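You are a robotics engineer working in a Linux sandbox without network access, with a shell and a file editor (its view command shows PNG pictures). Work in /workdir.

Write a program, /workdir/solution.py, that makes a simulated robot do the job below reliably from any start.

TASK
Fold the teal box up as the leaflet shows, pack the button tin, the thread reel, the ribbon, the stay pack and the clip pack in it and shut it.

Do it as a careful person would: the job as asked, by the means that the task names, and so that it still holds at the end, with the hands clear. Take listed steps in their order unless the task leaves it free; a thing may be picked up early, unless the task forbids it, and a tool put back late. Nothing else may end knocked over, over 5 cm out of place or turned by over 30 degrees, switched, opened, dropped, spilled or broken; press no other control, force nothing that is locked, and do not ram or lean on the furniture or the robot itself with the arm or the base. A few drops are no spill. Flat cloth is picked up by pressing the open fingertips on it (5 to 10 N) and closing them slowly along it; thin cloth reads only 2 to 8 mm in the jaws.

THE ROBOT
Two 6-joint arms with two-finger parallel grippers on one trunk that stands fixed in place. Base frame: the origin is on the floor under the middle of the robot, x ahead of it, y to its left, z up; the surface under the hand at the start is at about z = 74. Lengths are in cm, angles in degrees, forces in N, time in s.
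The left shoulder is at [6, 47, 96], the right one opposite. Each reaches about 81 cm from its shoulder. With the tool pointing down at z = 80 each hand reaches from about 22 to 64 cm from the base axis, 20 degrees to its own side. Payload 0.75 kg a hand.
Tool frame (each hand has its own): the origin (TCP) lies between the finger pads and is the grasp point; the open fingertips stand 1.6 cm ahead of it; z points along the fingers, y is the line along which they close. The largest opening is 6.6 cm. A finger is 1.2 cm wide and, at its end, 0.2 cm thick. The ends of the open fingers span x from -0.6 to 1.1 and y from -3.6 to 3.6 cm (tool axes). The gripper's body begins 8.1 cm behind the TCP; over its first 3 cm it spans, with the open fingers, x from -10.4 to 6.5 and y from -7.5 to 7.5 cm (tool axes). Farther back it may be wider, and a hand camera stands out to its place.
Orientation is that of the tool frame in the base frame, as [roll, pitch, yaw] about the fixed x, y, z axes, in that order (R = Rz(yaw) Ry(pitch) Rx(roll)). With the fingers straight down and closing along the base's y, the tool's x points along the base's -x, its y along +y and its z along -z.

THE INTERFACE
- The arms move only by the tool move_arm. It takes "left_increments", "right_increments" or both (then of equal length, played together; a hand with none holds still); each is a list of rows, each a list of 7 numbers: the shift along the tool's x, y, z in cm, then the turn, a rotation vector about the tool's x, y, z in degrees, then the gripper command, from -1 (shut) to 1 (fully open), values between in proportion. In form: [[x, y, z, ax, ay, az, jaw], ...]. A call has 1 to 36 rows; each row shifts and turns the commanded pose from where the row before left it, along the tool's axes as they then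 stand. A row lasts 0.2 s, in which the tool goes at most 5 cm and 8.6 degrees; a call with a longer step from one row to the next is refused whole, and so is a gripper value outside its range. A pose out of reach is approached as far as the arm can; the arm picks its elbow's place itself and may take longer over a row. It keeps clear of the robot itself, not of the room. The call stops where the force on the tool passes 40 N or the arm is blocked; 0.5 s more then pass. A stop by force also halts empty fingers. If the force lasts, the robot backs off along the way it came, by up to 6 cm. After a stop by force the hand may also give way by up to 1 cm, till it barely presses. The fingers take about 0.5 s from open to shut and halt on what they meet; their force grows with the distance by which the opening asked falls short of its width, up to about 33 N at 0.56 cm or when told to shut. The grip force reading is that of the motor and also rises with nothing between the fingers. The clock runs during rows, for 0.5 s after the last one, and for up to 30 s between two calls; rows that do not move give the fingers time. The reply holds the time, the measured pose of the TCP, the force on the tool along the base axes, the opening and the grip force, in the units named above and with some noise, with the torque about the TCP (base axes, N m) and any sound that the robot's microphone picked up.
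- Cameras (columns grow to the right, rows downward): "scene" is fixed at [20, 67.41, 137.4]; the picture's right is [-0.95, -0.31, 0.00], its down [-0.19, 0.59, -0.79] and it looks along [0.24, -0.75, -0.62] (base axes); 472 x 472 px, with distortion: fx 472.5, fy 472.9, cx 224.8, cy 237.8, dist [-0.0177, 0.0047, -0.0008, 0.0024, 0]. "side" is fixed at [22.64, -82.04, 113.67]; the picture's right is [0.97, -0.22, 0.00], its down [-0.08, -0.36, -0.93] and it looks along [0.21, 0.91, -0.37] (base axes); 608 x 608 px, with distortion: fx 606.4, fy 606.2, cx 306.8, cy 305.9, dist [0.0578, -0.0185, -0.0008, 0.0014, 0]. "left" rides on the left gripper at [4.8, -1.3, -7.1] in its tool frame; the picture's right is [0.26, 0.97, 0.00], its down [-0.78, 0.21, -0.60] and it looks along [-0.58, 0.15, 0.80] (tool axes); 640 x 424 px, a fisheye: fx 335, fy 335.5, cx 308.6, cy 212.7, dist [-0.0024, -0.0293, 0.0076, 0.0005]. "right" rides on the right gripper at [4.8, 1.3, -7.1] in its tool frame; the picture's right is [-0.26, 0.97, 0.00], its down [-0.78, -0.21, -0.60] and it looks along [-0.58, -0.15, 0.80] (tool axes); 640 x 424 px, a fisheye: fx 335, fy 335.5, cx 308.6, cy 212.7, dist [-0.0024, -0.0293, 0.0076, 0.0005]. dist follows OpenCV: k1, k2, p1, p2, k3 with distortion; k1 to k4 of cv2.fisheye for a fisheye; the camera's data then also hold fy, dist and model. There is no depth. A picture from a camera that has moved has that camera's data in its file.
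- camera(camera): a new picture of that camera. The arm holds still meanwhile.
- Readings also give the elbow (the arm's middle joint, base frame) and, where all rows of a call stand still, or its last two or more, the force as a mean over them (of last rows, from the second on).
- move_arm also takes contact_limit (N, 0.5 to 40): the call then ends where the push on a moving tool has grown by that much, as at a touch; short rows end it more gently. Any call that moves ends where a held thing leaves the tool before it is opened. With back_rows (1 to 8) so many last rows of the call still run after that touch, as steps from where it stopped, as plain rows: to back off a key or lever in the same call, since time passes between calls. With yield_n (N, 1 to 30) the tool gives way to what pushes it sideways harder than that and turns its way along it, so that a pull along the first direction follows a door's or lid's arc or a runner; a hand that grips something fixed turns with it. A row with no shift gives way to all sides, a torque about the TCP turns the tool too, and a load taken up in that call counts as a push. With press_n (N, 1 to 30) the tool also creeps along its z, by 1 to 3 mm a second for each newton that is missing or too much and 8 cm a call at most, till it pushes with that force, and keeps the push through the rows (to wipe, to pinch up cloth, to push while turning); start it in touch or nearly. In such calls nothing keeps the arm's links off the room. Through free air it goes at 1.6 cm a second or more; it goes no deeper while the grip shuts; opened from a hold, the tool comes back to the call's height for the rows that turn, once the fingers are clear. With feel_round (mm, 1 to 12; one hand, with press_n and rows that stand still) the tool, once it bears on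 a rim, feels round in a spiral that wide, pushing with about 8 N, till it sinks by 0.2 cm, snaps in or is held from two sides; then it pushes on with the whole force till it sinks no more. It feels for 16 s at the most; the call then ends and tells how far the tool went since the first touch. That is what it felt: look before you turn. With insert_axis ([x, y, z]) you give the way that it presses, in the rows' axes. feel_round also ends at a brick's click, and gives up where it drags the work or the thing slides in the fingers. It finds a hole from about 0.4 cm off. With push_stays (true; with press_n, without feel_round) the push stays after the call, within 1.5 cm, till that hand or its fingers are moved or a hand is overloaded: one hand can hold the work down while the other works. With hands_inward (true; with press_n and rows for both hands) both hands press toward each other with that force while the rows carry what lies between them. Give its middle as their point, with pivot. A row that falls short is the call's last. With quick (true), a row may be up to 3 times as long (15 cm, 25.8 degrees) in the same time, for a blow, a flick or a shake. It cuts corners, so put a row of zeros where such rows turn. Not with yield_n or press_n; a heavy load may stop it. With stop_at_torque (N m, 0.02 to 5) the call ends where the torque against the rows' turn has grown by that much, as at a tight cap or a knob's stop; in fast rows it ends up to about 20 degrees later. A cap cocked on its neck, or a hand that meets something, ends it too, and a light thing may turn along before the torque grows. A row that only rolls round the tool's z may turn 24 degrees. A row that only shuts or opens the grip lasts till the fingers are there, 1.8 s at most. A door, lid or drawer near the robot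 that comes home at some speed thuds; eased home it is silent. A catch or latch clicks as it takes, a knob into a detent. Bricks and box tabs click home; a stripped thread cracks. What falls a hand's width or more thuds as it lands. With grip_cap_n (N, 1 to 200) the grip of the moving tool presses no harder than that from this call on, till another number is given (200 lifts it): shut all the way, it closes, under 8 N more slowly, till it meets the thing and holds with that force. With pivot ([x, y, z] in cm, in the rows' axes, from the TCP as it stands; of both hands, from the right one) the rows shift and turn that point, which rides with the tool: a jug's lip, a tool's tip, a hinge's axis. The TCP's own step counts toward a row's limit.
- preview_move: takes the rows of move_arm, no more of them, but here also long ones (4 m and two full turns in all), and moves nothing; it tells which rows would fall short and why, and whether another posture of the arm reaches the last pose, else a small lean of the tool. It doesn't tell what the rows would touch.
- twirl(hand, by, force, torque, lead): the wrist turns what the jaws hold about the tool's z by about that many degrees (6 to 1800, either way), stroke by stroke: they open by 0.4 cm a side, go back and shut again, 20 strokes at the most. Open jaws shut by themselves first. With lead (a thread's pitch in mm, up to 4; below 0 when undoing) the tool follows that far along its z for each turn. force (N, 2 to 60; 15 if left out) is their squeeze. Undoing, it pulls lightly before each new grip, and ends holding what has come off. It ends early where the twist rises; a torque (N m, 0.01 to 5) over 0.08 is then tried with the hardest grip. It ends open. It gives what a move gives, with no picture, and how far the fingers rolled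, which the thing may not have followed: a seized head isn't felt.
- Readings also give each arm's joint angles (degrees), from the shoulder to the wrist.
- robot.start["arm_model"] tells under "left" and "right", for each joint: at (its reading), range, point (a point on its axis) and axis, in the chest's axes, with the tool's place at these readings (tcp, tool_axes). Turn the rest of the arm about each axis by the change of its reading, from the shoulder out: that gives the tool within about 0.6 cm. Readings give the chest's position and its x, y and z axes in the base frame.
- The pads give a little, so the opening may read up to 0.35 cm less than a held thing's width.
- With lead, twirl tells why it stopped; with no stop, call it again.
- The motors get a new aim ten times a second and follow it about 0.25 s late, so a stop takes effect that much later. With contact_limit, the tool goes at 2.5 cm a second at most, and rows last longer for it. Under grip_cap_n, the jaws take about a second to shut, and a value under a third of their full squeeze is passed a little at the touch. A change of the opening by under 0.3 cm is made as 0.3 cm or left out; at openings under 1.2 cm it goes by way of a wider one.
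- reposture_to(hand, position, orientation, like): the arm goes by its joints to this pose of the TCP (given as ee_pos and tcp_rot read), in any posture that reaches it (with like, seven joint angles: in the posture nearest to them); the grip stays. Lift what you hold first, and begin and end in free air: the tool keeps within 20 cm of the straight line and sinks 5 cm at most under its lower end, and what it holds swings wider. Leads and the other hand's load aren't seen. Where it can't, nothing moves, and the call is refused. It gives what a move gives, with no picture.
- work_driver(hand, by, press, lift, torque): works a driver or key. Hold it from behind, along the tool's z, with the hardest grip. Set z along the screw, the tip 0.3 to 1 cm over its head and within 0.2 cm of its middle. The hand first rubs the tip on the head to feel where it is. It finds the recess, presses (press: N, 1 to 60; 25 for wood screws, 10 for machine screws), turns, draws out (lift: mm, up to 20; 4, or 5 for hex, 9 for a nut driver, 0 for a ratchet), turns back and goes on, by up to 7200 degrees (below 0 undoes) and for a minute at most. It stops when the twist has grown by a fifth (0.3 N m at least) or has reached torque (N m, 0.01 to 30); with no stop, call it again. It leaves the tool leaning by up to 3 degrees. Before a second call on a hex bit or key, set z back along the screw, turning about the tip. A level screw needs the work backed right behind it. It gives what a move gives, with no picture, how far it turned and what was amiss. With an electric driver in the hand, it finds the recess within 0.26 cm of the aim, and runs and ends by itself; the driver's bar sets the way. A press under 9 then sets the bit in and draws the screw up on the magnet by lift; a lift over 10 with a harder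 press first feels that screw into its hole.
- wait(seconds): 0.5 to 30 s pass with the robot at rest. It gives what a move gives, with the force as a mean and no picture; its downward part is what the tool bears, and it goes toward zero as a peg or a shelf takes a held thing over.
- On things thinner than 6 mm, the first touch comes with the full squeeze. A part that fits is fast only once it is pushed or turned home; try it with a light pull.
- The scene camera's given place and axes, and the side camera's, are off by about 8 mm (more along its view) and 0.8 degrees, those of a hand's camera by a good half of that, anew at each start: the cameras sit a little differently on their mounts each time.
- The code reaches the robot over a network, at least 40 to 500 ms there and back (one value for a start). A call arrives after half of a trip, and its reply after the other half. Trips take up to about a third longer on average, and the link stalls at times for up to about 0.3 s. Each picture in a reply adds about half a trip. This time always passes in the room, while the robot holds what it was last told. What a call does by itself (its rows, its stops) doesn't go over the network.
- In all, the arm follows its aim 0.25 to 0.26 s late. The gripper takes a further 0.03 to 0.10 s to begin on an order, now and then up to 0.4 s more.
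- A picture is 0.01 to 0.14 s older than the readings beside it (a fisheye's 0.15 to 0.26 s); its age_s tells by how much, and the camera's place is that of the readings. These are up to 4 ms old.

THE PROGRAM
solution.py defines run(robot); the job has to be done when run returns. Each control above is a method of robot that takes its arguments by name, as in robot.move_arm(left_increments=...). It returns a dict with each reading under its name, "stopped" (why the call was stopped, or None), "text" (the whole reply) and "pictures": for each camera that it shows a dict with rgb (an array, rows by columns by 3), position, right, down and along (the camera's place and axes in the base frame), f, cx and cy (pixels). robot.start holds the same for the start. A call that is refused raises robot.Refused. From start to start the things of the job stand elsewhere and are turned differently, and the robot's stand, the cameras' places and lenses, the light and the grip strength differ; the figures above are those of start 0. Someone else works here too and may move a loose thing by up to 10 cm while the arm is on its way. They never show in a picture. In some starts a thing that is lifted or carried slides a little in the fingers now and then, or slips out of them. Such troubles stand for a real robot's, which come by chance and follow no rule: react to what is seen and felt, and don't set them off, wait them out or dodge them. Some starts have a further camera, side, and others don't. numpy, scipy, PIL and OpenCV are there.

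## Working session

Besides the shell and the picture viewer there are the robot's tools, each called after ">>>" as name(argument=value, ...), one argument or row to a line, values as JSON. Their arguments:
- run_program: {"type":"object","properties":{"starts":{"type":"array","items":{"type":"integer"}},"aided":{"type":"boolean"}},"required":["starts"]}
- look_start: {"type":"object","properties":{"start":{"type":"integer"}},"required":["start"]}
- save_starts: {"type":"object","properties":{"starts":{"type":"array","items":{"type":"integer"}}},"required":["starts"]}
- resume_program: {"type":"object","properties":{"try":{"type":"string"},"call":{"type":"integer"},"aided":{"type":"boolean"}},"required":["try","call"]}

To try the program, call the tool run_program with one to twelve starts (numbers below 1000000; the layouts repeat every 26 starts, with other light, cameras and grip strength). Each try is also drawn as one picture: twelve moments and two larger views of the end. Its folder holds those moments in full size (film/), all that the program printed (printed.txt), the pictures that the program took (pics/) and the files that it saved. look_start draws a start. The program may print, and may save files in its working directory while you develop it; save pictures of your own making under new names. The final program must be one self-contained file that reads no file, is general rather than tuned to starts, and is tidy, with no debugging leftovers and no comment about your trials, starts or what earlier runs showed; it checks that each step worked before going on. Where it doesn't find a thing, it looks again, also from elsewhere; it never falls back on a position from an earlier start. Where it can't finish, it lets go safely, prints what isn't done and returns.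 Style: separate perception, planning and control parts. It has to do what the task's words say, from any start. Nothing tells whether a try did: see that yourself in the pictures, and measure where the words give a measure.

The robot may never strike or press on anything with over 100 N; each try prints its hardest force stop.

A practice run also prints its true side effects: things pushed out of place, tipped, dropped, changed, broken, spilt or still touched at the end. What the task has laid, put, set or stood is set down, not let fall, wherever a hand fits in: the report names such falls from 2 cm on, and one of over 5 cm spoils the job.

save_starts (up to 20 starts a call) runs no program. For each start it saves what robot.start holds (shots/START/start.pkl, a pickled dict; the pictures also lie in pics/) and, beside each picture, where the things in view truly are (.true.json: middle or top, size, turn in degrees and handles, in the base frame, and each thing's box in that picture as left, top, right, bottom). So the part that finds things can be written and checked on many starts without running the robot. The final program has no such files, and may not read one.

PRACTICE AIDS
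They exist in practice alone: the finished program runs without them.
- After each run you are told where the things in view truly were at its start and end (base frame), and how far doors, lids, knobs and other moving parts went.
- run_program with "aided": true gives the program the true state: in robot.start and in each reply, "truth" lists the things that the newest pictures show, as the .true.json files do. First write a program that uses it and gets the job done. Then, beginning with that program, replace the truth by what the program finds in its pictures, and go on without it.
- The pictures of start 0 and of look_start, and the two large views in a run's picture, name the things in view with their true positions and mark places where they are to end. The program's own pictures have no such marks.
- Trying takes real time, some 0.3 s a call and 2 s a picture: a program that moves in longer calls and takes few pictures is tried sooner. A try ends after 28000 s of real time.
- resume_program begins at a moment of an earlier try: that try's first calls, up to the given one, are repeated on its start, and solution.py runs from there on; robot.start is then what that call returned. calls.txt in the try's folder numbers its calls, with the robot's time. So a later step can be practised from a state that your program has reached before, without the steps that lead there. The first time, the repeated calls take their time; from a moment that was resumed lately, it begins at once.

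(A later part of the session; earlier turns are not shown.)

```bash
cd /workdir && cat src/p5_ctl.py; cat src/hook.py | head -130; cat mkd.sh
```

```text
# ---------------------------------------------------------------- control

class Arm:
    """One arm, moved in terms of true tool poses; its commands lead the soft joints by what they lag."""
    STIFFNESS = np.array([43, 265, 227, 40, 70, 30.0])      # N m per radian
    WEIGHT = np.array([1, 8.8, 4.4, 0.8, 0.8, 1])           # N m at full stretch
    # For each joint: a constant lag, sag under weight, friction, and friction that grows with load.
    LAG = np.array([[0, 0, 0.1, 0], [-0.2, 1.35, 0.12, 0.7], [0, 0.42, 0.2, 0.2],
                    [0, 0, 0.15, 0.2], [0, 0.2, 0.22, 0.1], [0, 0, 0.22, 0]])
    SPREAD = np.array([[0.08, 0, 0.06, 0], [0.25, 0.25, 0.15, 0.2], [0.2, 0.2, 0.12, 0.12],
                       [0.1, 0.2, 0.1, 0.1], [0.1, 0.15, 0.1, 0.1], [0.1, 0, 0.1, 0]])

    def __init__(self, rig, hand):
        self.rig, self.hand, self.kin = rig, hand, Kinematics(hand)
        self.offsets = np.zeros(6)      # true joint angles less their readings
        self.mount = None               # the camera's pose in the tool frame
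        self.lag, self.doubt = self.LAG.copy(), np.array([np.diag(s ** 2) for s in self.SPREAD])
        self.load = None                # the grasp by which a trim was picked up
        self.rebase()

    def rebase(self):
        """Take the present pose as the commanded one."""
        self.load = self.load if self.load and self.grips(self.load.trim) else None
        self.command, self.goal, self.opening = self.read_pose(), self.joints(), self.width() * (not self.load)
        self.lead, self.bias, self.last, self.unsure = np.zeros(6), np.zeros(6), Step(self.aim()), True

    def reading(self, key):
        return self.rig.reply[f"{self.hand}_{key}"]

    def width(self):
        return self.reading("width")

    def grips(self, trim):
        return abs(self.width() - trim.width) < 0.55

    def read_pose(self):
        return pose(Rotation.from_euler("xyz", self.reading("tcp_rot"), degrees=True).as_matrix(),
                    self.reading("ee_pos"))

    def joints(self):
        """The true joint angles; the finer reading of the tool's pose makes up for their rounding."""
        q, read = np.delete(self.reading("joint angles"), 2), self.read_pose()
        T, axes, points = self.kin.chain(q)
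        J = np.c_[np.radians(np.cross(axes, T[:3, 3] - points)) / 0.02, axes / 0.05].T
        miss = np.r_[(read[:3, 3] - T[:3, 3]) / 0.02, rotvec(read[:3, :3] @ T[:3, :3].T) / 0.05]
        return q + np.linalg.solve(J.T @ J + np.eye(6) / 0.04 ** 2, J.T @ miss) + self.offsets

    def pose(self):
        return self.kin.forward(self.joints())

    def aim(self):
        return self.kin.forward(self.goal)

    def causes(self, q, torque=0):
        """The size of each cause of lag, for each joint."""
        T, axes, points = self.kin.chain(q)
        middles = np.array([(points[1] + points[2]) / 2, (points[2] + points[3]) / 2, points[3] + 8 * T[:3, 2]])
        masses = np.array([[0, 0, 0], [0.8, 0.9, 1], [0, 0.9, 1], [0, 0, 1], [0, 0, 1], [0, 0, 0]])
        weight = dot(dot(np.cross(middles - points[:, None], -UP), axes[:, None]), masses) / [1, 90, 45, 6, 6, 1]
        return np.c_[np.ones(6), weight, -self.lead, -self.lead * np.abs(weight - torque / self.WEIGHT)]

    def rows(self, steps):
        rows = []
        for step, q in [(step, self.kin.inverse(step.T)) for step in steps]:
            self.lead, self.goal, self.last = np.clip(self.lead + (q - self.goal) / 0.15, -1, 1), q, step
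            T, axes, points = self.kin.chain(q)
            torque = np.cross(axes, apply(T, step.contact) - points) @ step.force / 100
            causes = self.causes(q, torque) * np.repeat([1, 0.6 if torque.any() else 1], 2)
            lag = dot(self.lag, causes) + self.bias - np.degrees(torque / self.STIFFNESS)
            change = inv(self.command) @ self.kin.forward(q - self.offsets - lag)
            row = np.r_[change[:3, 3], rotvec(change[:3, :3])]
            row /= max(1, np.linalg.norm(row[:3]) / 4.9, np.linalg.norm(row[3:]) / 8.5)
            self.command = self.command @ pose(rot(row[3:]), row[:3])
            self.opening = self.opening if step.opening is None else step.opening
            rows.append([*row.tolist(), float(min(2 * self.opening / OPEN - 1, 1)) if self.opening > 1.2 else -1.0])
        return rows

    def learn(self):
        """At rest in free air, correct the lag model by what is missing to the goal."""
        causes, miss = self.causes(self.goal), np.clip(self.joints() - self.goal, -1, 1)
        for j in np.flatnonzero(np.abs(self.lead) > 0.99):
            spread = self.doubt[j] @ causes[j]
            gain = spread / (causes[j] @ spread + 0.12 ** 2)
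            self.lag[j] += gain * miss[j]
            self.doubt[j] += 0.03 * np.diag(self.SPREAD[j] ** 2) - np.outer(gain, spread)

    def play(self, steps, **options):
        self.rig.play({self: steps}, **options)

    def move(self, *poses, step=1.5, turn=6.0, **fields):
        self.play(line([self.aim(), *poses], step, turn, **fields))

    def come(self, *poses, step=1.2, opening=None):
        """A straight move that ends in free air."""
        self.move(*poses, step=step, opening=opening)
        self.learn()

    def fly(self, T, opening=None):
        self.rig.fly({self: T}, opening)

    def press(self, T, force):
        """Set the shut fingertips down at the pose and bear on it."""
        self.come(raised(T, 0.7), opening=0)
        self.play(line([self.aim(), T], 0.4) + [Step(T, force=-k * force * UP) for k in (0.5, 1)])

    def lifting(self, by):
        """Steps that take off the force and raise the hand from where it is."""
        T = self.pose()
        return [Step(T), Step(raised(T, 0.5))] + line([raised(T, 0.5), raised(T, by)])

    def push_to(self, T):
        """Reach a pose against a load, adding what the joints fall short."""
        self.move(T, step=0.3, turn=3)
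        self.bias += 0.8 * np.clip(self.joints() - self.goal, -2, 2)
        self.play([Step(T)] * 2)

    def sync(self):
        """In free air, make the commanded pose known again."""
        self.command, self.lead, self.unsure = self.read_pose(), np.zeros(6), False
        self.rig.call("reposture_to", hand=self.hand, position=list(self.reading("ee_pos")),
                      orientation=list(self.reading("tcp_rot")), like=list(self.reading("joint angles")))

    def view(self):
        view = View(self.rig.call("camera", camera=self.hand)["pictures"][self.hand])
        if self.mount is None:
            mount, share = fit_mount(view, inv(self.read_pose()) @ view.T, self.width())
            if share < 0.5:
                raise Setback("the fingers don't show clearly in their camera")
            self.mount = mount
        view.T = self.pose() @ self.mount
        view.mask_fingers(self.pose(), self.width())
        return view


class Rig:
    """Both arms and the cameras."""

    def __init__(self, robot):
        self.robot, self.reply, self.clicks = robot, dict(robot.start), 0
        self.arms = [Arm(self, hand) for hand in HANDS]
        self.fixed = [name for name in robot.start["pictures"] if name not in HANDS]

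    def call(self, control, **arguments):
        try:
            reply = getattr(self.robot, control)(**arguments)
        except self.robot.Refused as why:
            raise Setback(f"a move was refused ({why})")
        self.reply.update(reply)
        self.clicks += sum(row.count("click") for row in reply["text"].splitlines() if row.startswith("heard"))
        return reply

    def play(self, steps, **options):
        """Run the steps of one or both arms; the shorter list waits at its end."""
        count, done = max(map(len, steps.values())), 0
        steps = {arm: own + own[-1:] * (count - len(own)) for arm, own in steps.items()}
        while done < count:
            rows = {arm.hand + "_increments": arm.rows(own[done:done + 36]) for arm, own in steps.items()}
            reply = self.call("move_arm", **rows, **options)
            let_slip = re.search(r"row (\d+).*left the tool", reply["stopped"] or "")
            if let_slip and not any(arm.load for arm in steps):
                # A panel sliding off the fingers is no mishap: go on from the measured poses.
                for arm in self.arms:
                    arm.command, arm.unsure = arm.read_pose(), True
                    steps.setdefault(arm, [arm.last] * count)
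                done += max(int(let_slip[1]) - 1, 1)
            elif reply["stopped"] or "out of reach" in reply["text"]:
                raise Setback(reply["stopped"] or "an arm fell short of its aim")
            else:
                done += 36

    def fly(self, targets, opening=None):
        for arm in targets:
            if arm.unsure:
                arm.sync()
        paths = {arm: swing(arm.kin, arm.aim(), T, opening) for arm, T in targets.items()}
        self.play({arm: steps + steps[-1:] for arm, steps in paths.items()})
        for arm in targets:
            arm.learn()

    def back_off(self):
        """Let go of the box and bring both hands up into free air, trusting no earlier command."""
        for arm in self.arms[::-1]:
            T = arm.pose()
            rise = TABLE + (7.5 if arm.load else 13) - T[2, 3]
            if rise > 0:
                shifts = [(0, 0, -0.7 * (not arm.load))] * 4 + [1.5 * T[2, :3]] * int(rise / 1.5)
                jaws = np.interp(range(len(shifts)), (-1, 3), (min(2 * arm.width() / OPEN - 1, 1), 1))
                rows = [[*map(float, s), 0, 0, 0, -1.0 if arm.load else float(jaw)] for s, jaw in zip(shifts, jaws)]
                self.call("move_arm", **{arm.hand + "_increments": rows})
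        for arm in self.arms:
            arm.rebase()

    def fixed_views(self):
        return [View(self.call("camera", camera=name)["pictures"][name]) for name in self.fixed]


# ======== dev hook
import pickle, time, traceback
np.set_printoptions(precision=2, suppress=True, linewidth=200)
TN = {'left wing': 'left lid wing', 'right wing': 'right lid wing', 'flap': 'lid flap'}
AB = {n: (''.join(w[0] for w in n.split()).upper() if n != 'flap' else 'FL') for n in NAMES}
LOG, STATES, DEV = [], {}, {'calls': 0, 't0': time.time()}
_print, DEVF = print, open('dev.txt', 'w')
def dprint(*a):
    _print(*a, file=DEVF, flush=True)
def print(*a):
    dprint(*a); _print('c%d s%s' % (DEV['calls'], DEV.get('step')), *[str(x)[:150] for x in a])
    if str(a[0]).startswith('Setback'):
        DEV['setbacks'] = DEV.get('setbacks', 0) + 1
        if DEV['setbacks'] > MOST:
            raise RuntimeError('too many setbacks')


def _truth(rig):
    t = rig.reply.get('truth') or []
    return {x['name']: x for x in (t['things'] if isinstance(t, dict) else t)}


def _tstate(rig, only=None):
    d = _truth(rig)
    b = d.get('teal box')
    s = '%s %s %s ' % (*b['centre'][:2], b['yaw']) if b else '- '
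    return s + ' '.join('%s%.0f' % (AB[n], d['teal box ' + TN.get(n, n)]['now']) for n in NAMES[1:]
                        if 'teal box ' + TN.get(n, n) in d and (only is None or n in only))


_call = Rig.call
def call(self, control, **kw):
    r = _call(self, control, **kw)
    DEV['calls'] += 1
    LOG.append(('call', DEV['calls'], control, {k: v for k, v in r.items() if k not in ('pictures', 'truth', 'text')}, _tstate(self),
                {a.hand: (a.goal.copy(), a.joints()) for a in getattr(self, 'arms', [])}))
    for l in r['text'].split('\n'):
        if l.startswith('heard'):
            dprint('   ', DEV['calls'], l)
    return r
Rig.call = call

_view = Arm.view
def view(self):
    v = _view(self)
    p = self.rig.reply['pictures'][self.hand]
    v.id = len(LOG)
    LOG.append(('view', self.hand, {**p, 'rgb': cv2.imencode('.png', p['rgb'])[1]}, v.T, self.pose(), self.width(), self.rig.reply.get('truth'), self.joints() - self.offsets))
    return v
Arm.view = view

_track = track
def track(view, box, doubts, reach):
    out = _track(view, box, doubts, reach)
    views = [view]
    b, found, missed = out
    LOG.append(('track', [v.id for v in views], box.T.copy(), dict(box.angles), doubts, reach, b.T.copy(), dict(b.angles)))
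    rig = DEV['job'].rig
    only = [n for c in doubts for n in c[0]]
    d = _truth(rig).get('teal box')
    err = '' if d is None else ' err %.2f %.2f %.2f %.1f' % (*(b.T[:2, 3] - d['centre'][:2]), b.T[2, 3] - 74, bearing(b.T[:2, 0]) - d['yaw'])
    dprint('  c%d t%.0f #%d %d/%d @%.1f %.1f %.0f' % (DEV['calls'], rig.reply['t'], len(LOG) - 1, found, missed, *b.T[:2, 3], bearing(b.T[:2, 0])) + err,
          ' '.join('%s%.0f' % (AB[n], b.angles[n]) for n in only), '|' if only else '', ' '.join(_tstate(rig, only).split()[3:]) if d else '')
    return out

_calibrate = calibrate
def calibrate(sightings, box):
    out = _calibrate(sightings, box)
    dprint('  cal', out[0].T[:2, 3], '%.1f' % bearing(out[0].T[:2, 0]), out[1]['left'], out[1]['right'], [int(c) for c in out[2]])
    return out


_find = TrimSearch.find
def find(self, middle, reach):
    T, score = _find(self, middle, reach)
    name = [n for n in TRIMS if TRIMS[n] is self.trim][0]
    d = _truth(DEV['job'].rig).get(name)
    if score > 0.5:
        dprint('     #%d %s %.2f @%.1f %.1f %.1f' % (self.view.id, name[:6], score, *T[:3, 3]), '' if d is None else 'err %.2f %.2f %.2f tilt %s' % (*(T[:3, 3] + UP * self.trim.height / 2 - d['centre']), d.get('tilt')))
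    return T, score
TrimSearch.find = find

def _state(job):
    return {'box': (job.box.T, job.box.angles) if job.box else None, 'doubts': job.doubts, 'holder': job.holder and job.holder.hand, 'calls': DEV['calls'], 'clicks': job.rig.clicks,
            'job': {k: v for k, v in vars(job).items() if k in ('packed', 'trims', 'board')},
            'arms': [{k: v for k, v in vars(a).items() if k not in ('rig', 'kin', 'last', 'load')} | {'last': tuple(a.last)} for a in job.rig.arms]}


def run(robot):
    job = DEV['job'] = Job(robot)
    steps = job.steps()
    first = 0
    if RESUME:
        first = RESUME[1]
        st = pickle.load(open('/workdir/runs/%s/states.pkl' % RESUME[0], 'rb'))[first] if not isinstance(RESUME[0], bytes) else pickle.loads(RESUME[0])
        job.box, job.doubts, job.rig.clicks, DEV['calls'] = Box(*st['box']), st['doubts'], st['clicks'], st['calls']
        vars(job).update(st['job'])
        job.holder = {'left': job.left, 'right': job.right}.get(st['holder'])
        for a, d in zip(job.rig.arms, st['arms']):
            vars(a).update({'unsure': False, **d, 'load': None}); a.last = Step(*d['last']) if 'last' in d else Step(a.aim())
    try:
        for i in range(first, min(len(steps), STOP)):
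            if i in SKIP:
                continue
            STATES[i] = pickle.loads(pickle.dumps(_state(job)))
            DEV['step'] = i
            dprint('== %d %s c%d t%.0f' % (i, steps[i][0], DEV['calls'], job.rig.reply['t']))
            job.attempt(*steps[i][1:])
        STATES[i + 1] = pickle.loads(pickle.dumps(_state(job)))
        print('== end t%.0f' % job.rig.reply['t'], _tstate(job.rig))
        EXTRA(job)
        if STOP >= len(steps):
            job.withdraw()
    except Exception:
        dprint(traceback.format_exc()); print(traceback.format_exc()[-100:], _tstate(job.rig))
        try:
            job.rig.back_off(); EXTRA(job)
        except Exception:
            pass
    finally:
        print('real %.0f s' % (time.time() - DEV['t0']))
        pickle.dump(LOG, open('log.pkl', 'wb'))
        pickle.dump(STATES, open('states.pkl', 'wb'))


SKIP = ()
def EXTRA(job):
    pass
#!/bin/bash
# ./mkd.sh STOP [run step] : dev build; prints the call to resume from
cd /workdir
cat src/p[0-9]*.py src/hook.py > solution.py
echo "STOP = ${1:-99}; MOST = ${M:-2}; SKIP = (${SKIP})" >> solution.py
if [ -n "$2" ]; then
python3 - "$2" "$3" >> solution.py <<'P'
import sys,pickle,glob
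d=glob.glob('runs/%s*'%sys.argv[1])[0]
st=pickle.load(open(d+'/states.pkl','rb'))[int(sys.argv[2])]
print('RESUME = (%r, %d)'%(pickle.dumps(st),int(sys.argv[2])))
print('resume',d[5:],'call',st['calls'],file=sys.stderr)
P
else echo "RESUME = None" >> solution.py; fi
[ -n "$X" ] && cat $X >> solution.py
python3 -m py_compile solution.py
```

```bash
cd /workdir && for s in 17 18; do echo "#### $s"; sed -n '/== 12/,/== 13/p;/== 19/,$p' runs/066_start$s/dev.txt | cut -c1-190; done
```

```text
#### 17
== 12 raise the back wall c368 t880
  c371 t886 #506 95/1 @40.8 2.2 -1 err -0.01 0.38 0.08 1.1   
  c376 t897 #513 163/6 @41.0 2.4 -1 err 0.19 0.61 0.10 0.6 BW-0 L1 | BW0
  c383 t917 #522 216/7 @41.0 2.2 -2 err 0.17 0.44 0.14 0.4 BW25 L2 | BW26
== 13 pack the button tin c384 t922
== 19 shut the lid c486 t1113
  c491 t1118 #670 361/18 @41.3 2.4 -1 err 0.35 0.32 -0.06 0.8 BW24 L3 | L-0
  c493 t1130 #674 88/29 @41.0 2.6 -1 err -0.02 0.46 0.01 1.3 BW87 L89 | 
  c498 t1146 #681 125/34 @41.2 2.5 -1 err 0.20 0.36 -0.05 0.9 BW91 L89 | 
Setback: stopped in row 2 (left hand): the force on the tool passed its limit at 46 N (the readings are from after the stop); the commanded pose is now the measured one
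  c508 t1169 #694 321/76 @42.3 4.4 2 err 0.24 0.41 -0.02 1.1 BW7 L-2 | L-3
  c513 t1182 #702 320/76 @42.3 4.5 2 err 0.24 0.48 0.02 1.2 BW7 L-3 | L-3
  c515 t1195 #706 92/2 @42.1 4.4 3 err -0.01 0.40 -0.02 2.0 BW8 L-2 | 
  c520 t1210 #713 101/38 @42.4 4.2 3 err 0.32 0.17 -0.07 1.6 BW93 L88 | 
  c522 t1219 #717 113/38 @42.2 4.3 2 err 0.11 0.32 -0.06 1.1 BW91 L89 | 
Setback: stopped in row 2 (left hand): the force on the tool passed its limit at 44 N (the readings are from after the stop); the commanded pose is now the measured one
  c532 t1241 #730 324/74 @42.8 6.5 4 err 0.25 0.51 0.03 0.4 BW6 L-2 | BW6 L-3
  c537 t1254 #738 324/78 @42.8 6.6 4 err 0.23 0.57 0.01 0.4 BW6 L-3 | BW6 L-3
  c539 t1266 #742 85/32 @42.4 6.5 5 err -0.16 0.46 -0.03 1.2 BW90 L81 | 
  c544 t1282 #749 129/40 @42.8 6.5 4 err 0.19 0.35 -0.03 0.4 BW92 L89 | 
  c553 t1310 #760 18/9 @43.0 4.2 4 err -0.57 9.45 -0.02 0.1 BW90 L45 | BW6 L-3
  c553 t1310 #761 22/35 @43.3 4.2 0 err -0.26 9.46 -0.00 -3.7 BW90 L45 | BW6 L-3
Setback: the box doesn't look as expected
  c559 t1318 #770 40/60 @43.5 5.5 2 err -0.12 10.75 0.03 -2.3 BW53 L92 | 
  c559 t1318 #771 63/85 @43.0 5.7 3 err -0.58 10.97 -0.09 -1.5 BW90 L95 | 
  c559 t1318 #772 49/75 @43.5 5.4 2 err -0.13 10.75 0.04 -2.5 BW53 L92 | 
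  c559 t1318 #773 37/109 @42.9 10.0 1 err -0.68 15.32 0.01 -2.6 BW89 L94 | 
  c561 t1318 #776 112/125 @43.4 10.6 5 err -0.22 15.91 0.04 1.0 BW30 L90 | L-3
  c561 t1318 #777 37/108 @42.9 10.2 1 err -0.68 15.48 0.00 -2.7 BW89 L94 | L-3
  c561 t1318 #778 114/125 @43.4 10.9 5 err -0.25 16.25 0.07 0.9 BW34 L88 | L-3
  c561 t1318 #779 35/110 @42.8 10.6 3 err -0.83 15.89 0.04 -1.4 BW89 L95 | L-3
Setback: the box isn't to be seen
  c566 t1381 #787 44/66 @43.5 5.5 2 err -0.13 10.83 0.02 -2.4 BW53 L91 | L-3
  c566 t1381 #788 71/86 @43.0 5.7 2 err -0.58 10.95 -0.05 -2.0 BW91 L94 | L-3
  c566 t1381 #789 42/70 @43.4 6.6 2 err -0.16 11.94 0.00 -2.4 BW54 L85 | L-3
  c566 t1381 #790 45/103 @42.9 10.4 1 err -0.66 15.74 0.01 -3.4 BW90 L95 | L-3
  c568 t1381 #793 112/125 @43.5 9.6 5 err -0.14 14.88 -0.11 0.7 BW18 L99 | L-3
  c568 t1381 #794 46/103 @42.9 10.2 1 err -0.69 15.47 -0.01 -2.6 BW89 L94 | L-3
  c568 t1381 #795 121/122 @43.3 11.6 5 err -0.30 16.92 0.02 0.7 BW43 L82 | L-3
  c568 t1381 #796 43/105 @42.7 10.5 3 err -0.85 15.82 0.04 -1.1 BW90 L95 | L-3
Setback: the box isn't to be seen
Traceback (most recent call last):
  File "solution.py", line 1777, in run
    job.attempt(*steps[i][1:])
    ~~~~~~~~~~~^^^^^^^^^^^^^^^
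  File "solution.py", line 1285, in attempt
    raise Unfinished("five attempts came to nothing")
<run_path>.Unfinished: five attempts came to nothing

se Unfinished("five attempts came to nothing")
<run_path>.Unfinished: five attempts came to nothing
 43.6 -5.3 4.0 FW89 WT82 IW97 L-3 FL50 LS89 LBE85 LW87
real 2306 s
#### 18
== 12 raise the back wall c353 t822
  c356 t827 #490 77/0 @39.6 2.5 0 err 0.33 -0.34 0.06 1.1   
  c361 t837 #497 128/0 @40.0 2.9 -0 err 0.71 -0.04 -0.06 0.7 BW0 L-0 | BW0
  c368 t855 #506 166/4 @39.9 3.1 -0 err 0.56 0.02 0.03 -0.1 BW27 L1 | BW27
== 13 pack the button tin c369 t860
== 19 shut the lid c461 t1022
  c466 t1027 #640 326/9 @40.0 2.9 -0 err 0.64 -0.24 -0.02 -0.3 BW23 L4 | L0
  c468 t1039 #644 76/24 @39.7 2.8 0 err 0.30 -0.32 0.00 0.1 BW88 L83 | 
  c473 t1054 #651 111/31 @39.8 2.8 -0 err 0.35 -0.26 0.01 -0.1 BW91 L92 | 
Setback: stopped in row 3 (left hand): the force on the tool passed its limit at 45 N (the readings are from after the stop); the commanded pose is now the measured one
  c483 t1075 #664 270/65 @40.5 4.8 1 err 0.65 -0.29 -0.06 0.0 BW7 L-2 | L-3
  c488 t1087 #672 279/55 @40.4 4.9 1 err 0.61 -0.19 0.03 0.0 BW7 L-3 | L-3
  c490 t1099 #676 79/25 @40.1 4.7 1 err 0.35 -0.35 -0.01 0.4 BW87 L84 | 
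  c495 t1114 #683 96/36 @40.2 4.8 1 err 0.43 -0.29 0.01 0.2 BW85 L94 | 
Setback: stopped in row 6 (left hand): the force on the tool passed its limit at 40 N (the readings are from after the stop); the commanded pose is now the measured one
  c504 t1130 #695 292/55 @40.7 6.8 2 err 0.67 -0.18 -0.03 0.9 BW5 L1 | BW7 L-3
  c509 t1142 #703 297/51 @40.6 6.9 2 err 0.60 -0.11 0.01 0.6 BW6 L-3 | BW7 L-3
  c511 t1153 #707 81/23 @40.4 6.6 2 err 0.39 -0.36 -0.00 1.1 BW84 L92 | 
  c516 t1168 #714 112/34 @40.4 6.8 2 err 0.40 -0.16 0.02 0.6 BW92 L90 | 
Setback: stopped in row 6 (left hand): the force on the tool passed its limit at 45 N (the readings are from after the stop); the commanded pose is now the measured one
  c525 t1189 #726 198/56 @40.9 8.9 2 err 0.67 -0.32 -0.14 -0.2 BW95 L84 | BW6 L-3
  c530 t1201 #734 295/52 @40.8 9.1 2 err 0.60 -0.10 0.01 0.2 BW6 L-3 | BW6 L-3
  c532 t1213 #738 82/23 @40.6 8.9 3 err 0.40 -0.29 0.00 0.6 BW84 L92 | 
  c537 t1228 #745 97/29 @40.7 9.0 2 err 0.48 -0.20 -0.01 0.0 BW91 L90 | 
Setback: stopped in row 3 (left hand): the force on the tool passed its limit at 46 N (the readings are from after the stop); the commanded pose is now the measured one
  c547 t1249 #758 188/61 @41.8 10.7 4 err 0.68 -0.31 -0.12 0.3 BW94 L88 | BW6 L-3
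  c552 t1262 #766 204/53 @41.8 10.7 4 err 0.67 -0.29 -0.12 0.0 BW95 L84 | BW6 L-3
== end t1262 41.1 11.0 4.0 BW6 L-3 FL39 LS89 LBE85 LW95 RBE85 RW93
real 2047 s
```

```bash
cd /workdir && cat src/p2_see.py
```

```text
# ---------------------------------------------------------------- perception: pictures

class View:
    """One picture with its camera's model; T is the camera's pose."""

    def __init__(self, picture):
        self.rgb = np.asarray(picture["rgb"]).astype(np.float32)
        axes = np.array([picture["right"], picture["down"], picture["along"]], float).T
        self.T = pose(Rotation.from_matrix(axes).as_matrix(), picture["position"])
        self.focal = np.array([picture["f"], picture.get("fy", picture["f"])], float)
        self.centre = np.array([picture["cx"], picture["cy"]], float)
        self.dist = np.array(picture.get("dist", np.zeros(5)), float)
        self.fisheye = picture.get("model") == "fisheye"
        red, green, _ = cv2.split(cv2.GaussianBlur(self.rgb, (0, 0), 0.7))
        self.excess = green - red
        self.teal = self.excess / (green + red + 12)
        self.light = (green + red) / 2
        self.clear = np.ones(red.shape, np.float32)

    def project(self, points, T=None):
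        x, y, z = np.moveaxis(apply(inv(self.T if T is None else T), points), -1, 0)
        k = self.dist
        if self.fisheye:
            r = np.hypot(x, y) + 1e-9
            t = np.minimum(np.arctan2(r, z), 1.5)
            s = t * np.polyval([*k[3::-1], 1], t * t) / r
            u, v = x * s, y * s
        else:
            z = np.maximum(z, 1e-3)
            x, y = np.clip(x / z, -1.5, 1.5), np.clip(y / z, -1.5, 1.5)
            r2 = x * x + y * y
            s = 1 + r2 * (k[0] + r2 * (k[1] + r2 * k[4]))
            u = x * s + 2 * k[2] * x * y + k[3] * (r2 + 2 * x * x)
            v = y * s + k[2] * (r2 + 2 * y * y) + 2 * k[3] * x * y
        return np.stack([u, v], -1) * self.focal + self.centre

    def mask_fingers(self, tool, width):
        """Leave out what the camera's own fingers and the lens's rim hide."""
        for sign in (1, -1):
            hull = [(x, sign * (width / 2 + y), TIP - d) for d in np.linspace(0, 7.5, 16)
                    for x in (TIP_EDGE[0] - 0.345 * d, TIP_EDGE[2] + 0.207 * d) for y in (0.092 * d, 0.21 + 0.47 * d)]
            px = self.project(apply(tool, hull))
            cv2.fillConvexPoly(self.clear, cv2.convexHull(px.round().astype(np.int32)), 0)
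        rows, columns = np.indices(self.clear.shape)
        self.clear[np.hypot(columns - self.centre[0], rows - self.centre[1]) > 0.97 * self.focal[0]] = 0
        self.clear = cv2.erode(self.clear, np.ones((7, 7), np.uint8))


def sample(image, px):
    return map_coordinates(image, [px[..., 1], px[..., 0]], order=1, cval=0.0)


def peak(values, steps, index):
    """For each row, the middle of the crest about the given index."""
    near = np.clip(index[:, None] + np.arange(-3, 4), 0, len(steps) - 1)
    crest = np.take_along_axis(values, near, 1)
    crest = np.maximum(crest - 0.6 * crest.max(1, keepdims=True), 0) + 1e-6
    return dot(crest, steps[near]) / crest.sum(1)


def fit_mount(view, nominal, width):
    """The hand camera's pose in the tool frame, from the outline of the fingers in its picture."""
    lines = []
    for sign in (1, -1):
        low, high = (np.array([x, sign * width / 2, TIP]) for x in TIP_EDGE[::2])
        for start, along, spots, out in (
                (high + [0, sign * 0.21, 0], [0.207, sign * 0.415, -1], np.arange(0.3, 3.0, 0.15), [1, sign, 0.5]),
                (low, high - low, np.arange(0.15, 0.86, 0.07), [0, -sign, 1]),
                (low, [-0.345, sign * 0.092, -1], np.arange(0.3, 4.0, 0.2), [-1, -sign, 0])):
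            lines += [(start + np.multiply(along, t), along, out) for t in spots]
    points, along, out = np.array(lines, float).transpose(1, 0, 2)

    def mount(x):
        return nominal @ pose(rot(x[3:]), x[:3])

    x = np.zeros(6)
    for reach in (40, 25, 12, 6, 3):
        px = view.project(points, mount(x))
        normal = unit(view.project(points + 0.01 * along, mount(x)) - px)[:, ::-1] * [-1, 1]
        normal *= np.sign(dot(normal, view.project(points + 0.01 * out, mount(x)) - px))[:, None]
        steps = np.arange(-reach - 3, reach + 3.01, 0.5)
        green = sample(view.rgb[..., 1], px[:, None] + steps[:, None] * normal[:, None])
        dark = (green[:, :-12] < 0.7 * green[:, 12:]) & (green[:, :-12] < 85) & (green[:, :-12] > 0)
        rise = (green[:, 8:-4] + green[:, 7:-5] - green[:, 5:-7] - green[:, 4:-8]) * dark
        found = rise.max(1) > 25
        target = px + peak(rise, steps[6:-6], rise.argmax(1))[:, None] * normal
        fit = least_squares(lambda x: np.r_[dot(view.project(points, mount(x)) - target, normal)[found],
                                            x / [0.4, 0.4, 0.6, 0.3, 0.3, 0.3]],
                            x, loss="soft_l1", f_scale=reach / 5)
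        x = fit.x
    return mount(x), np.sum(np.abs(fit.fun[:-6]) < 1) / len(points)


# ---------------------------------------------------------------- perception: the box

class Blank:
    """The flat blank as a raster of panel numbers, points along its edges and points on its faces."""
    CELL, ORIGIN = 0.05, np.array([-16.0, -19.0])

    def __init__(self):
        self.raster = np.full((1010, 640), -1, np.int16)
        outlines = [(i, np.array(PANELS[n][3], float)) for i, n in enumerate(NAMES)]
        for i, outline in outlines:
            cv2.fillPoly(self.raster, [((outline - self.ORIGIN) / self.CELL).round().astype(np.int32)], i)
        edges = []
        for i, outline in outlines + [(0, np.array(slot)) for slot in SLOTS]:
            for a, b in zip(outline, np.roll(outline, -1, 0)):
                along, length = unit(b - a), np.linalg.norm(b - a)
                edges += [(i, *(a + along * t), CARD, along[1], -along[0], 0)
                          for t in np.arange(0.3, length - 0.2, 0.35)]
        edges = np.array(edges)
        self.owner, self.points, self.normals = edges[:, 0].astype(int), edges[:, 1:4], edges[:, 4:]
        beyond = self.panel_at(self.points + 0.09 * self.normals)
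        self.creased = (beyond >= 0) & (beyond != self.owner)
        spots = grid(np.arange(-13.5, 14, 1.8), np.arange(-16.2, 30, 1.8), [CARD])
        self.spots = spots[self.panel_at(spots) >= 0]
        self.spot_owner = self.panel_at(self.spots)

    def panel_at(self, points):
        cells = np.clip((points[..., :2] - self.ORIGIN) / self.CELL + 0.5, 0, [639, 1009]).astype(int)
        return self.raster[cells[..., 1], cells[..., 0]]

    def cover(self, frames, eye, points, owner=-1):
        """Where each sight line first meets a panel other than its owner, as a share of the way to its point."""
        start, rays = (eye - frames[:, None, :3, 3]) @ frames[:, :3, :3], (points - eye) @ frames[:, :3, :3]
        share = (CARD - start[..., 2]) / (rays[..., 2] + 1e-9)
        panel = np.arange(len(frames))[:, None]
        hit = (share > 0) & (owner != panel) & (self.panel_at(start + share[..., None] * rays) == panel)
        return np.where(hit, share, np.inf).min(0)


BLANK = Blank()


def placed(frames, owner, points, shift=1):
    return np.einsum("nij,nj->ni", frames[owner, :3, :3], points) + shift * frames[owner, :3, 3]


class Outline:
    """The points of the box's edges at which a view should show a step from teal to something else."""

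    def __init__(self, view, box, names=NAMES):
        frames, eye = box.frames(), view.T[:3, 3]
        edge = placed(frames, BLANK.owner, BLANK.points)
        pick = np.isin(BLANK.owner, [NAMES.index(n) for n in names]) & (sample(view.clear, view.project(edge)) > 0.9)
        owner, creased, edge = BLANK.owner[pick], BLANK.creased[pick], edge[pick]
        out, sight, face = placed(frames, owner, BLANK.normals[pick], 0), unit(eye - edge), frames[owner, :3, 2]
        face *= np.sign(dot(face, sight))[:, None]
        along = np.cross(face, out)
        across = unit(np.cross(along, sight))
        across *= np.sign(dot(across, out))[:, None]
        near = edge + CARD * np.where(creased[:, None], across, face)
        far = edge - CARD * face
        behind = BLANK.cover(frames, eye, near + 0.2 * across, owner)
        against_room = np.isinf(behind) & np.isinf(BLANK.cover(frames, eye, edge + 0.08 * across, owner))
        cut_shows = ~creased & (dot(out, sight) > 0.4) & (behind > 1)
        face_shows = (dot(face, sight) > 0.15) & (BLANK.cover(frames, eye, edge + CARD * face - 0.25 * out, owner) > 1)
        at_near = face_shows & (against_room | cut_shows)
        at_far = cut_shows & (dot(out, sight) > 0.7) & np.isfinite(BLANK.cover(frames, eye, far + 0.2 * across, owner))
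        self.view, self.owner = view, np.r_[owner[at_near], owner[at_far]]
        self.points, along = np.r_[near[at_near], far[at_far]], np.r_[along[at_near], along[at_far]]
        across = np.r_[across[at_near], -across[at_far]]
        self.px = view.project(self.points)
        normal = unit(view.project(self.points + 0.01 * along) - self.px)[:, ::-1] * [-1, 1]
        gain = dot(view.project(self.points + 0.01 * across) - self.px, normal) / 0.01
        self.normal = normal * np.sign(gain)[:, None]
        self.pull = across * np.abs(gain)[:, None]     # pixels outward for a shift of the point

    def profile(self, image, steps):
        return sample(image, self.px[:, None] + steps[:, None] * self.normal[:, None])

    def evidence(self, reach):
        """From 0 to 1, how clearly teal ends at each whole pixel within reach across the edge."""
        steps = np.arange(-reach - 2, reach + 3)
        teal, clear = self.profile(self.view.teal, steps), self.profile(self.view.clear, steps)
        inside, outside = teal[:, :-4], np.minimum(teal[:, 4:], teal[:, 3:-1])
        return np.clip((inside - outside - 0.08) / 0.12, 0, 1) * (inside > 0.18) * clear[:, :-4] * clear[:, 4:]

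    def unhidden(self):
        """Points that no dark thing, such as an arm, stands in front of."""
        inside = self.px - 3 * self.normal
        return (sample(self.view.teal, inside) > 0.15) | (sample(self.view.light, inside) > 85)

    def offsets(self, reach):
        """How far outward the nearest such step lies in the picture; NaN where there is none."""
        steps = np.arange(-reach, reach + 0.1, 0.5)
        fall = self.profile(self.view.excess, steps - 0.75) - self.profile(self.view.excess, steps + 0.75)
        valid = maximum_filter1d(self.evidence(reach), 3, axis=1)[:, np.arange(len(steps)) // 2]
        crests = (fall >= maximum_filter1d(fall, 9, axis=1)) & (valid > 0.5) & (fall > 3)
        crests[:, [0, -1]] = False
        nearest = np.where(crests, np.abs(steps), np.inf).argmin(1)
        return np.where(crests.any(1), peak(fall, steps, nearest), np.nan)


def search_widely(views, box, reach, turn):
    """Move the box to where it covers most teal and least of anything else."""
    spots = placed(box.frames(), BLANK.spot_owner, BLANK.spots)
    maps = [v.clear * np.where(v.teal > 0.2, 1.0, -1.0 * (v.light > 85)) for v in views]
    for step, reach, turn in ((1.5, reach, turn), (0.4, 1.6, 5)):
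        shifts = grid(*[np.arange(-reach, reach + 0.01, step)] * 2, [0])
        turns = [about(box.T[:3, 3], [0, 0, a]) for a in np.arange(-turn, turn + 0.01, 3.2 * step)]
        scores = np.array([sum(sample(m, v.project(apply(T, spots) + shifts[:, None])).sum(1)
                               for v, m in zip(views, maps)) for T in turns])
        best_turn, best_shift = np.unravel_index((scores - 0.1 * np.linalg.norm(shifts, axis=1)).argmax(), scores.shape)
        move = shifted(turns[best_turn], shifts[best_shift])
        box.T, spots = move @ box.T, apply(move, spots)


def likely_places(view, box, names, reach):
    """Poses near the box's at which many edges of the named panels meet edges in the picture."""
    outline = Outline(view, box, names)
    if len(outline.points) < 10:
        return [box.T]
    middle = outline.points.mean(0)
    span = np.linspace(-reach, reach, 21)
    moves = grid(span, span, 2.5 * span)
    gains = np.c_[outline.pull[:, :2], np.radians(np.cross(outline.points - middle, outline.pull)[:, 2])]
    votes = maximum_filter1d(outline.evidence(80), 7, axis=1)
    cells = np.clip(moves @ gains.T + 80.5, 0, 160).astype(int)
    scores = votes[np.arange(len(votes)), cells].sum(1) - 1.5 * np.linalg.norm(moves / [1, 1, 2.5], axis=1)
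    places, best = [], scores.max()
    while len(places) < 5 and scores.max() >= 0.7 * best - 3:
        x, y, yaw = move = moves[scores.argmax()]
        places.append(shifted(about(middle, [0, 0, yaw]), (x, y, 0)) @ box.T)
        scores[np.linalg.norm((moves - move) / [1, 1, 2.5], axis=1) < 0.7] = -np.inf
    return places


def likeliest_fold(view, box, choices):
    """Of several sets of angles, the one at which the edges that they move fit the picture best."""
    names = {n for name in choices[0] for n in carried(name)}
    closeness = 1 - 0.06 * np.abs(np.arange(-5, 6))

    def score(choice):
        outline = Outline(view, Box(box.T, {**box.angles, **choice}), names)
        return (((outline.evidence(5) * closeness).max(1) - 0.35 * outline.unhidden()).sum()
                - 0.02 * sum(abs(angle - box.angles[name]) for name, angle in choice.items()))

    return max(choices, key=score)


def refine(view, box, place_doubt, angle_doubt, reaches=(10, 7, 5, 3, 3)):
    """Fit the box's pose and the doubted angles to the edges; gives the outline and its offsets."""
    names = list(angle_doubt)
    doubt = np.r_[place_doubt, list(angle_doubt.values())] + 1e-6
    total = np.zeros(len(doubt))
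    for reach in reaches:
        outline = Outline(view, box)
        offsets = outline.offsets(reach)
        offsets, points, pull, owner = (a[np.isfinite(offsets)]
                                        for a in (offsets, outline.points, outline.pull, outline.owner))
        columns, frames = [pull, np.radians(np.cross(points - box.T[:3, 3], pull))], box.frames()
        for name in names:
            T, (point, axis) = frames[NAMES.index(name)], crease_of(name)
            moved = np.isin(owner, [NAMES.index(n) for n in carried(name)])
            columns.append(np.radians(np.cross(points - apply(T, point), pull) @ (T[:3, :3] @ axis)) * moved)
        J, step = np.column_stack(columns), np.zeros(len(doubt))
        for _ in range(6):
            weighted = J.T / (1 + ((offsets - J @ step) / (0.3 * reach)) ** 2) / 6
            step = np.linalg.solve(weighted @ J + np.diag(doubt ** -2), weighted @ offsets - total / doubt ** 2)
        total += step
        box.T = shifted(about(box.T[:3, 3], step[3:6]), step[:3]) @ box.T
        for name, change in zip(names, step[6:]):
            box.angles[name] += change
    outline = Outline(view, box)
    return outline, outline.offsets(3)


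def track(view, box, doubts, reach):
    """A new estimate of the box, with the edge points found and missed; each doubt lists sets of angles."""
    unsure = {name for choices in doubts for name in choices[0]}
    moving = {n for name in unsure for n in carried(name)}
    start, estimates = Box(raised(box.T, TABLE - box.T[2, 3]), box.angles), []
    for T in likely_places(view, start, [n for n in NAMES if n not in moving], reach):
        seen = Box(T, box.angles)
        for choices in doubts:
            seen.angles.update(likeliest_fold(view, seen, choices))
        slack = {name: 5.0 if name in unsure else 1.5 * (abs(angle) > 1) for name, angle in seen.angles.items()}
        outline, offsets = refine(view, seen, (0.6, 0.6, 0.2, 0.35, 0.35, 1.5), slack)
        found = np.abs(offsets) < 2
        middle = outline.points[found].mean(0) if found.any() else T[:3, 3]
        level = planar(0, 0, 0, bearing(seen.T[:2, 0]))
        seen.T = shifted(level, middle - apply(level @ inv(seen.T), middle))
        estimates.append((seen, found.sum(), np.sum(outline.unhidden() & ~found)))
    return max(estimates, key=lambda e: e[1] - 0.5 * e[2] - 3 * np.linalg.norm(e[0].T - box.T))


def calibrate(sightings, box):
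    """The joints' offsets of each arm and the blank's pose, from hand pictures of the flat blank."""
    matches = []
    for arm, q, view in sightings:
        seen = Box(box.T)
        search_widely([view], seen, 4.5, 9.6)
        outline, offset = refine(view, seen, (2, 2, 1, 3, 3, 4), {}, (30, 20, 12, 8, 5, 3, 3))
        good = np.abs(offset) < 1.5
        matches.append((arm, q, view, apply(inv(seen.T), outline.points[good]),
                        (outline.px + offset[:, None] * outline.normal)[good], outline.normal[good]))
    start = np.r_[box.T[:2, 3], TABLE, bearing(box.T[:2, 0]), np.zeros(12)]
    doubt = np.r_[5, 5, 0.15, 10, [0.9, 0.5, 0.5, 2.5, 0.6, 1.8] * 2]
    part = {"left": slice(4, 10), "right": slice(10, 16)}

    def misses(x):
        return [dot(view.project(apply(planar(*x[:4]), points), arm.kin.forward(q + x[part[arm.hand]]) @ arm.mount)
                    - target, normal) for arm, q, view, points, target, normal in matches]

    x = least_squares(lambda x: np.r_[np.concatenate(misses(x)) / 8, (x - start) / doubt], start, loss="soft_l1").x
    return Box(planar(*x[:4])), {hand: x[part[hand]] for hand in HANDS}, [np.sum(np.abs(m) < 2.5) for m in misses(x)]
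```

```bash
cd /workdir && cat dv.py show.py | head -80; cat seq.py | head -30
```

```text
import pickle, json, sys, time, glob
for f in 'p0_head p1_model p2_see p3_items'.split(): exec(open('/workdir/src/%s.py'%f).read())
np.set_printoptions(precision=2, suppress=True, linewidth=200)
TN={'left wing':'left lid wing','right wing':'right lid wing','flap':'lid flap'}
def tbox(t, old=None):
    t=t['things'] if isinstance(t,dict) else t
    d={x['name']:x for x in t}
    b=Box(old.T if old else np.eye(4), old.angles if old else None)
    if 'teal box' in d: b.T=planar(*d['teal box']['centre'][:2],74,d['teal box']['yaw'])
    for n in NAMES[1:]:
        k='teal box '+TN.get(n,n)
        if k in d: b.angles[n]=d[k]['now']
    return b
def draw(v, box, name=None, z=1):
    im=(255*(v.rgb/255)**0.7*(0.6+0.4*v.clear[...,None])).astype(np.uint8)[...,::-1].copy()
    im=cv2.resize(im,None,fx=z,fy=z)
    o=Outline(v,box); off=o.offsets(3)
    for p,f in zip(o.px,off):
        cv2.circle(im,tuple(int(round((c+.5)*z-.5)) for c in p),1,(0,255,255) if abs(f)<2 else (0,0,255),-1)
    if name: cv2.imwrite(name,im)
    return im
def sheet(ims,name,cols=2):
    h=max(i.shape[0] for i in ims); w=max(i.shape[1] for i in ims)
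    S=np.zeros((h*((len(ims)+cols-1)//cols),w*cols,3),np.uint8)
    for k,i in enumerate(ims): S[k//cols*h:k//cols*h+i.shape[0],k%cols*w:k%cols*w+i.shape[1]]=i
    cv2.imwrite(name,S)
def tcp(r,h): return pose(Rotation.from_euler('xyz', r[h+'_tcp_rot'], degrees=True).as_matrix(), r[h+'_ee_pos'])
def brief(b): return '%.2f %.2f %.1f '%(*b.T[:2,3],bearing(b.T[:2,0]))+' '.join('%s%.1f'%(''.join(w[0] for w in n.split()).upper() if n!='flap' else 'FL',a) for n,a in b.angles.items() if abs(a)>.3)
def getlog(run): return pickle.load(open(glob.glob('/workdir/runs/%s*/log.pkl'%run)[0],'rb'))
def getview(L,i):
    e=L[i]; p=dict(e[2]); p['rgb']=cv2.imdecode(p['rgb'],1); v=View(p); v.T=e[3]; v.mask_fingers(e[4],e[5]); v.e=e; return v
def gettrack(L,i):
    e=L[i]; return [getview(L,j) for j in e[1]], Box(e[2],e[3]), e[4], e[5], Box(e[6],e[7])
#!/usr/bin/env python3
exec(open('/workdir/dv.py').read())
ims=[];cache={}
for a in sys.argv[1:]:
    run,i=a.split(':'); L=cache.setdefault(run,None) or getlog(run); cache[run]=L
    if L[int(i)][0]=='view':
        ims.append((255*(getview(L,int(i)).rgb/255)**0.7).astype(np.uint8)[...,::-1]); continue
    vs,b0,d,r,b=gettrack(L,int(i)); ims+=[draw(v,b) for v in vs]
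sheet(ims,'/workdir/v/t.png',2)
#!/usr/bin/env python3
import sys,re,glob
for f in sorted(glob.glob('runs/%s*/dev.txt'%sys.argv[1])):
    out=f.split('/')[1][4:]
    for l in open(f):
        if l.startswith('== '): out+='\n  '*(l.split()[1] in ('7','9','13'))+' ['+l.split()[1]+']'
        elif l.startswith('Setback'): out+=' !'+l[9:38].strip()+'!'
        elif '|' in l:
            a,b=l.split('|'); est=re.findall(r'\b([A-Z]+)(-?\d+)',a); tr=dict(re.findall(r'\b([A-Z]+)(-?\d+)',b))
            k=est[:3] if est[0][0]=='FW' else est[:2] if est[0][0]=='BW' else est[:1]
            out+=' '+','.join('%s/%s'%(v,tr.get(n,'?')) for n,v in k)
        elif l.startswith('  c') and 'cal' not in l: out+=' b'
    print(out)
```

```bash
cd /workdir && ./show.py 066_start18:640 066_start18:644 066_start18:651 066_start18:664 066_start18:758 066_start18:766; for s in 13 48 19; do echo "#### $s"; sed -n '/== 19/,$p' runs/066_start$s/dev.txt | cut -c1-150; done
```

```text
#### 13
== 19 shut the lid c449 t1096
  c454 t1102 #622 325/14 @40.1 2.7 -0 err 0.52 -0.31 -0.08 -0.3 BW24 L2 | L-0
  c456 t1114 #626 89/3 @39.9 2.8 0 err 0.30 -0.25 -0.08 0.4 BW27 L3 | 
  c461 t1130 #633 182/6 @40.0 3.0 -0 err 0.42 -0.04 -0.06 -0.2 BW25 L2 | 
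  c470 t1160 #644 99/2 @40.0 2.8 0 err 0.38 -0.19 -0.07 0.0 BW90 L60 | BW90 L58
  c483 t1194 #660 119/14 @39.9 1.9 -0 err 0.53 -0.47 -0.11 -0.5 BW85 L92 | 
== end t1194 39.4 2.4 0.0 FW89 WT82 IW97 FL87 LFE90 LBE89 LW91 RFE90
real 1886 s
#### 48
== 19 shut the lid c423 t965
  c428 t970 #584 351/15 @39.2 1.4 -3 err 0.28 -0.22 -0.09 0.5 BW21 L9 | L6
  c430 t981 #588 87/2 @39.1 1.6 -2 err 0.20 0.04 -0.06 1.1 BW33 L-4 | 
  c435 t997 #595 180/8 @39.2 1.3 -3 err 0.34 -0.26 -0.05 0.4 BW21 L9 | 
  c444 t1024 #606 83/2 @39.2 1.7 -3 err 0.25 0.06 -0.02 0.4 BW92 L64 | BW90 L64
  c457 t1056 #622 104/8 @39.1 0.5 -3 err 0.26 -0.36 -0.05 -0.2 BW87 L92 | L92
== end t1056 38.8 0.9 -3.0 FW89 WT81 IW98 L92 FL88 LS89 LFE90 LW93 RFE90
real 1740 s
#### 19
== 19 shut the lid c463 t1005
  c468 t1010 #640 337/14 @41.5 2.3 -1 err -0.01 0.19 -0.15 -0.1 BW23 L4 | L-0
  c470 t1020 #644 85/0 @41.5 2.4 -0 err 0.02 0.30 -0.06 1.0 BW33 L-4 | 
  c475 t1035 #651 203/51 @41.5 2.4 -1 err -0.05 0.32 0.03 0.1 BW25 L2 | 
  c484 t1062 #662 88/2 @41.6 2.4 -0 err 0.13 0.35 -0.03 0.6 BW91 L65 | BW90 L65
  c497 t1092 #678 130/24 @41.2 1.5 -1 err -0.15 0.32 0.11 0.1 BW91 L88 | 
== end t1092 41.4 1.2 -1.0 FW89 WT82 IW97 FL87 LS89 LFE90 LBE90 LW88
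real 1809 s
```

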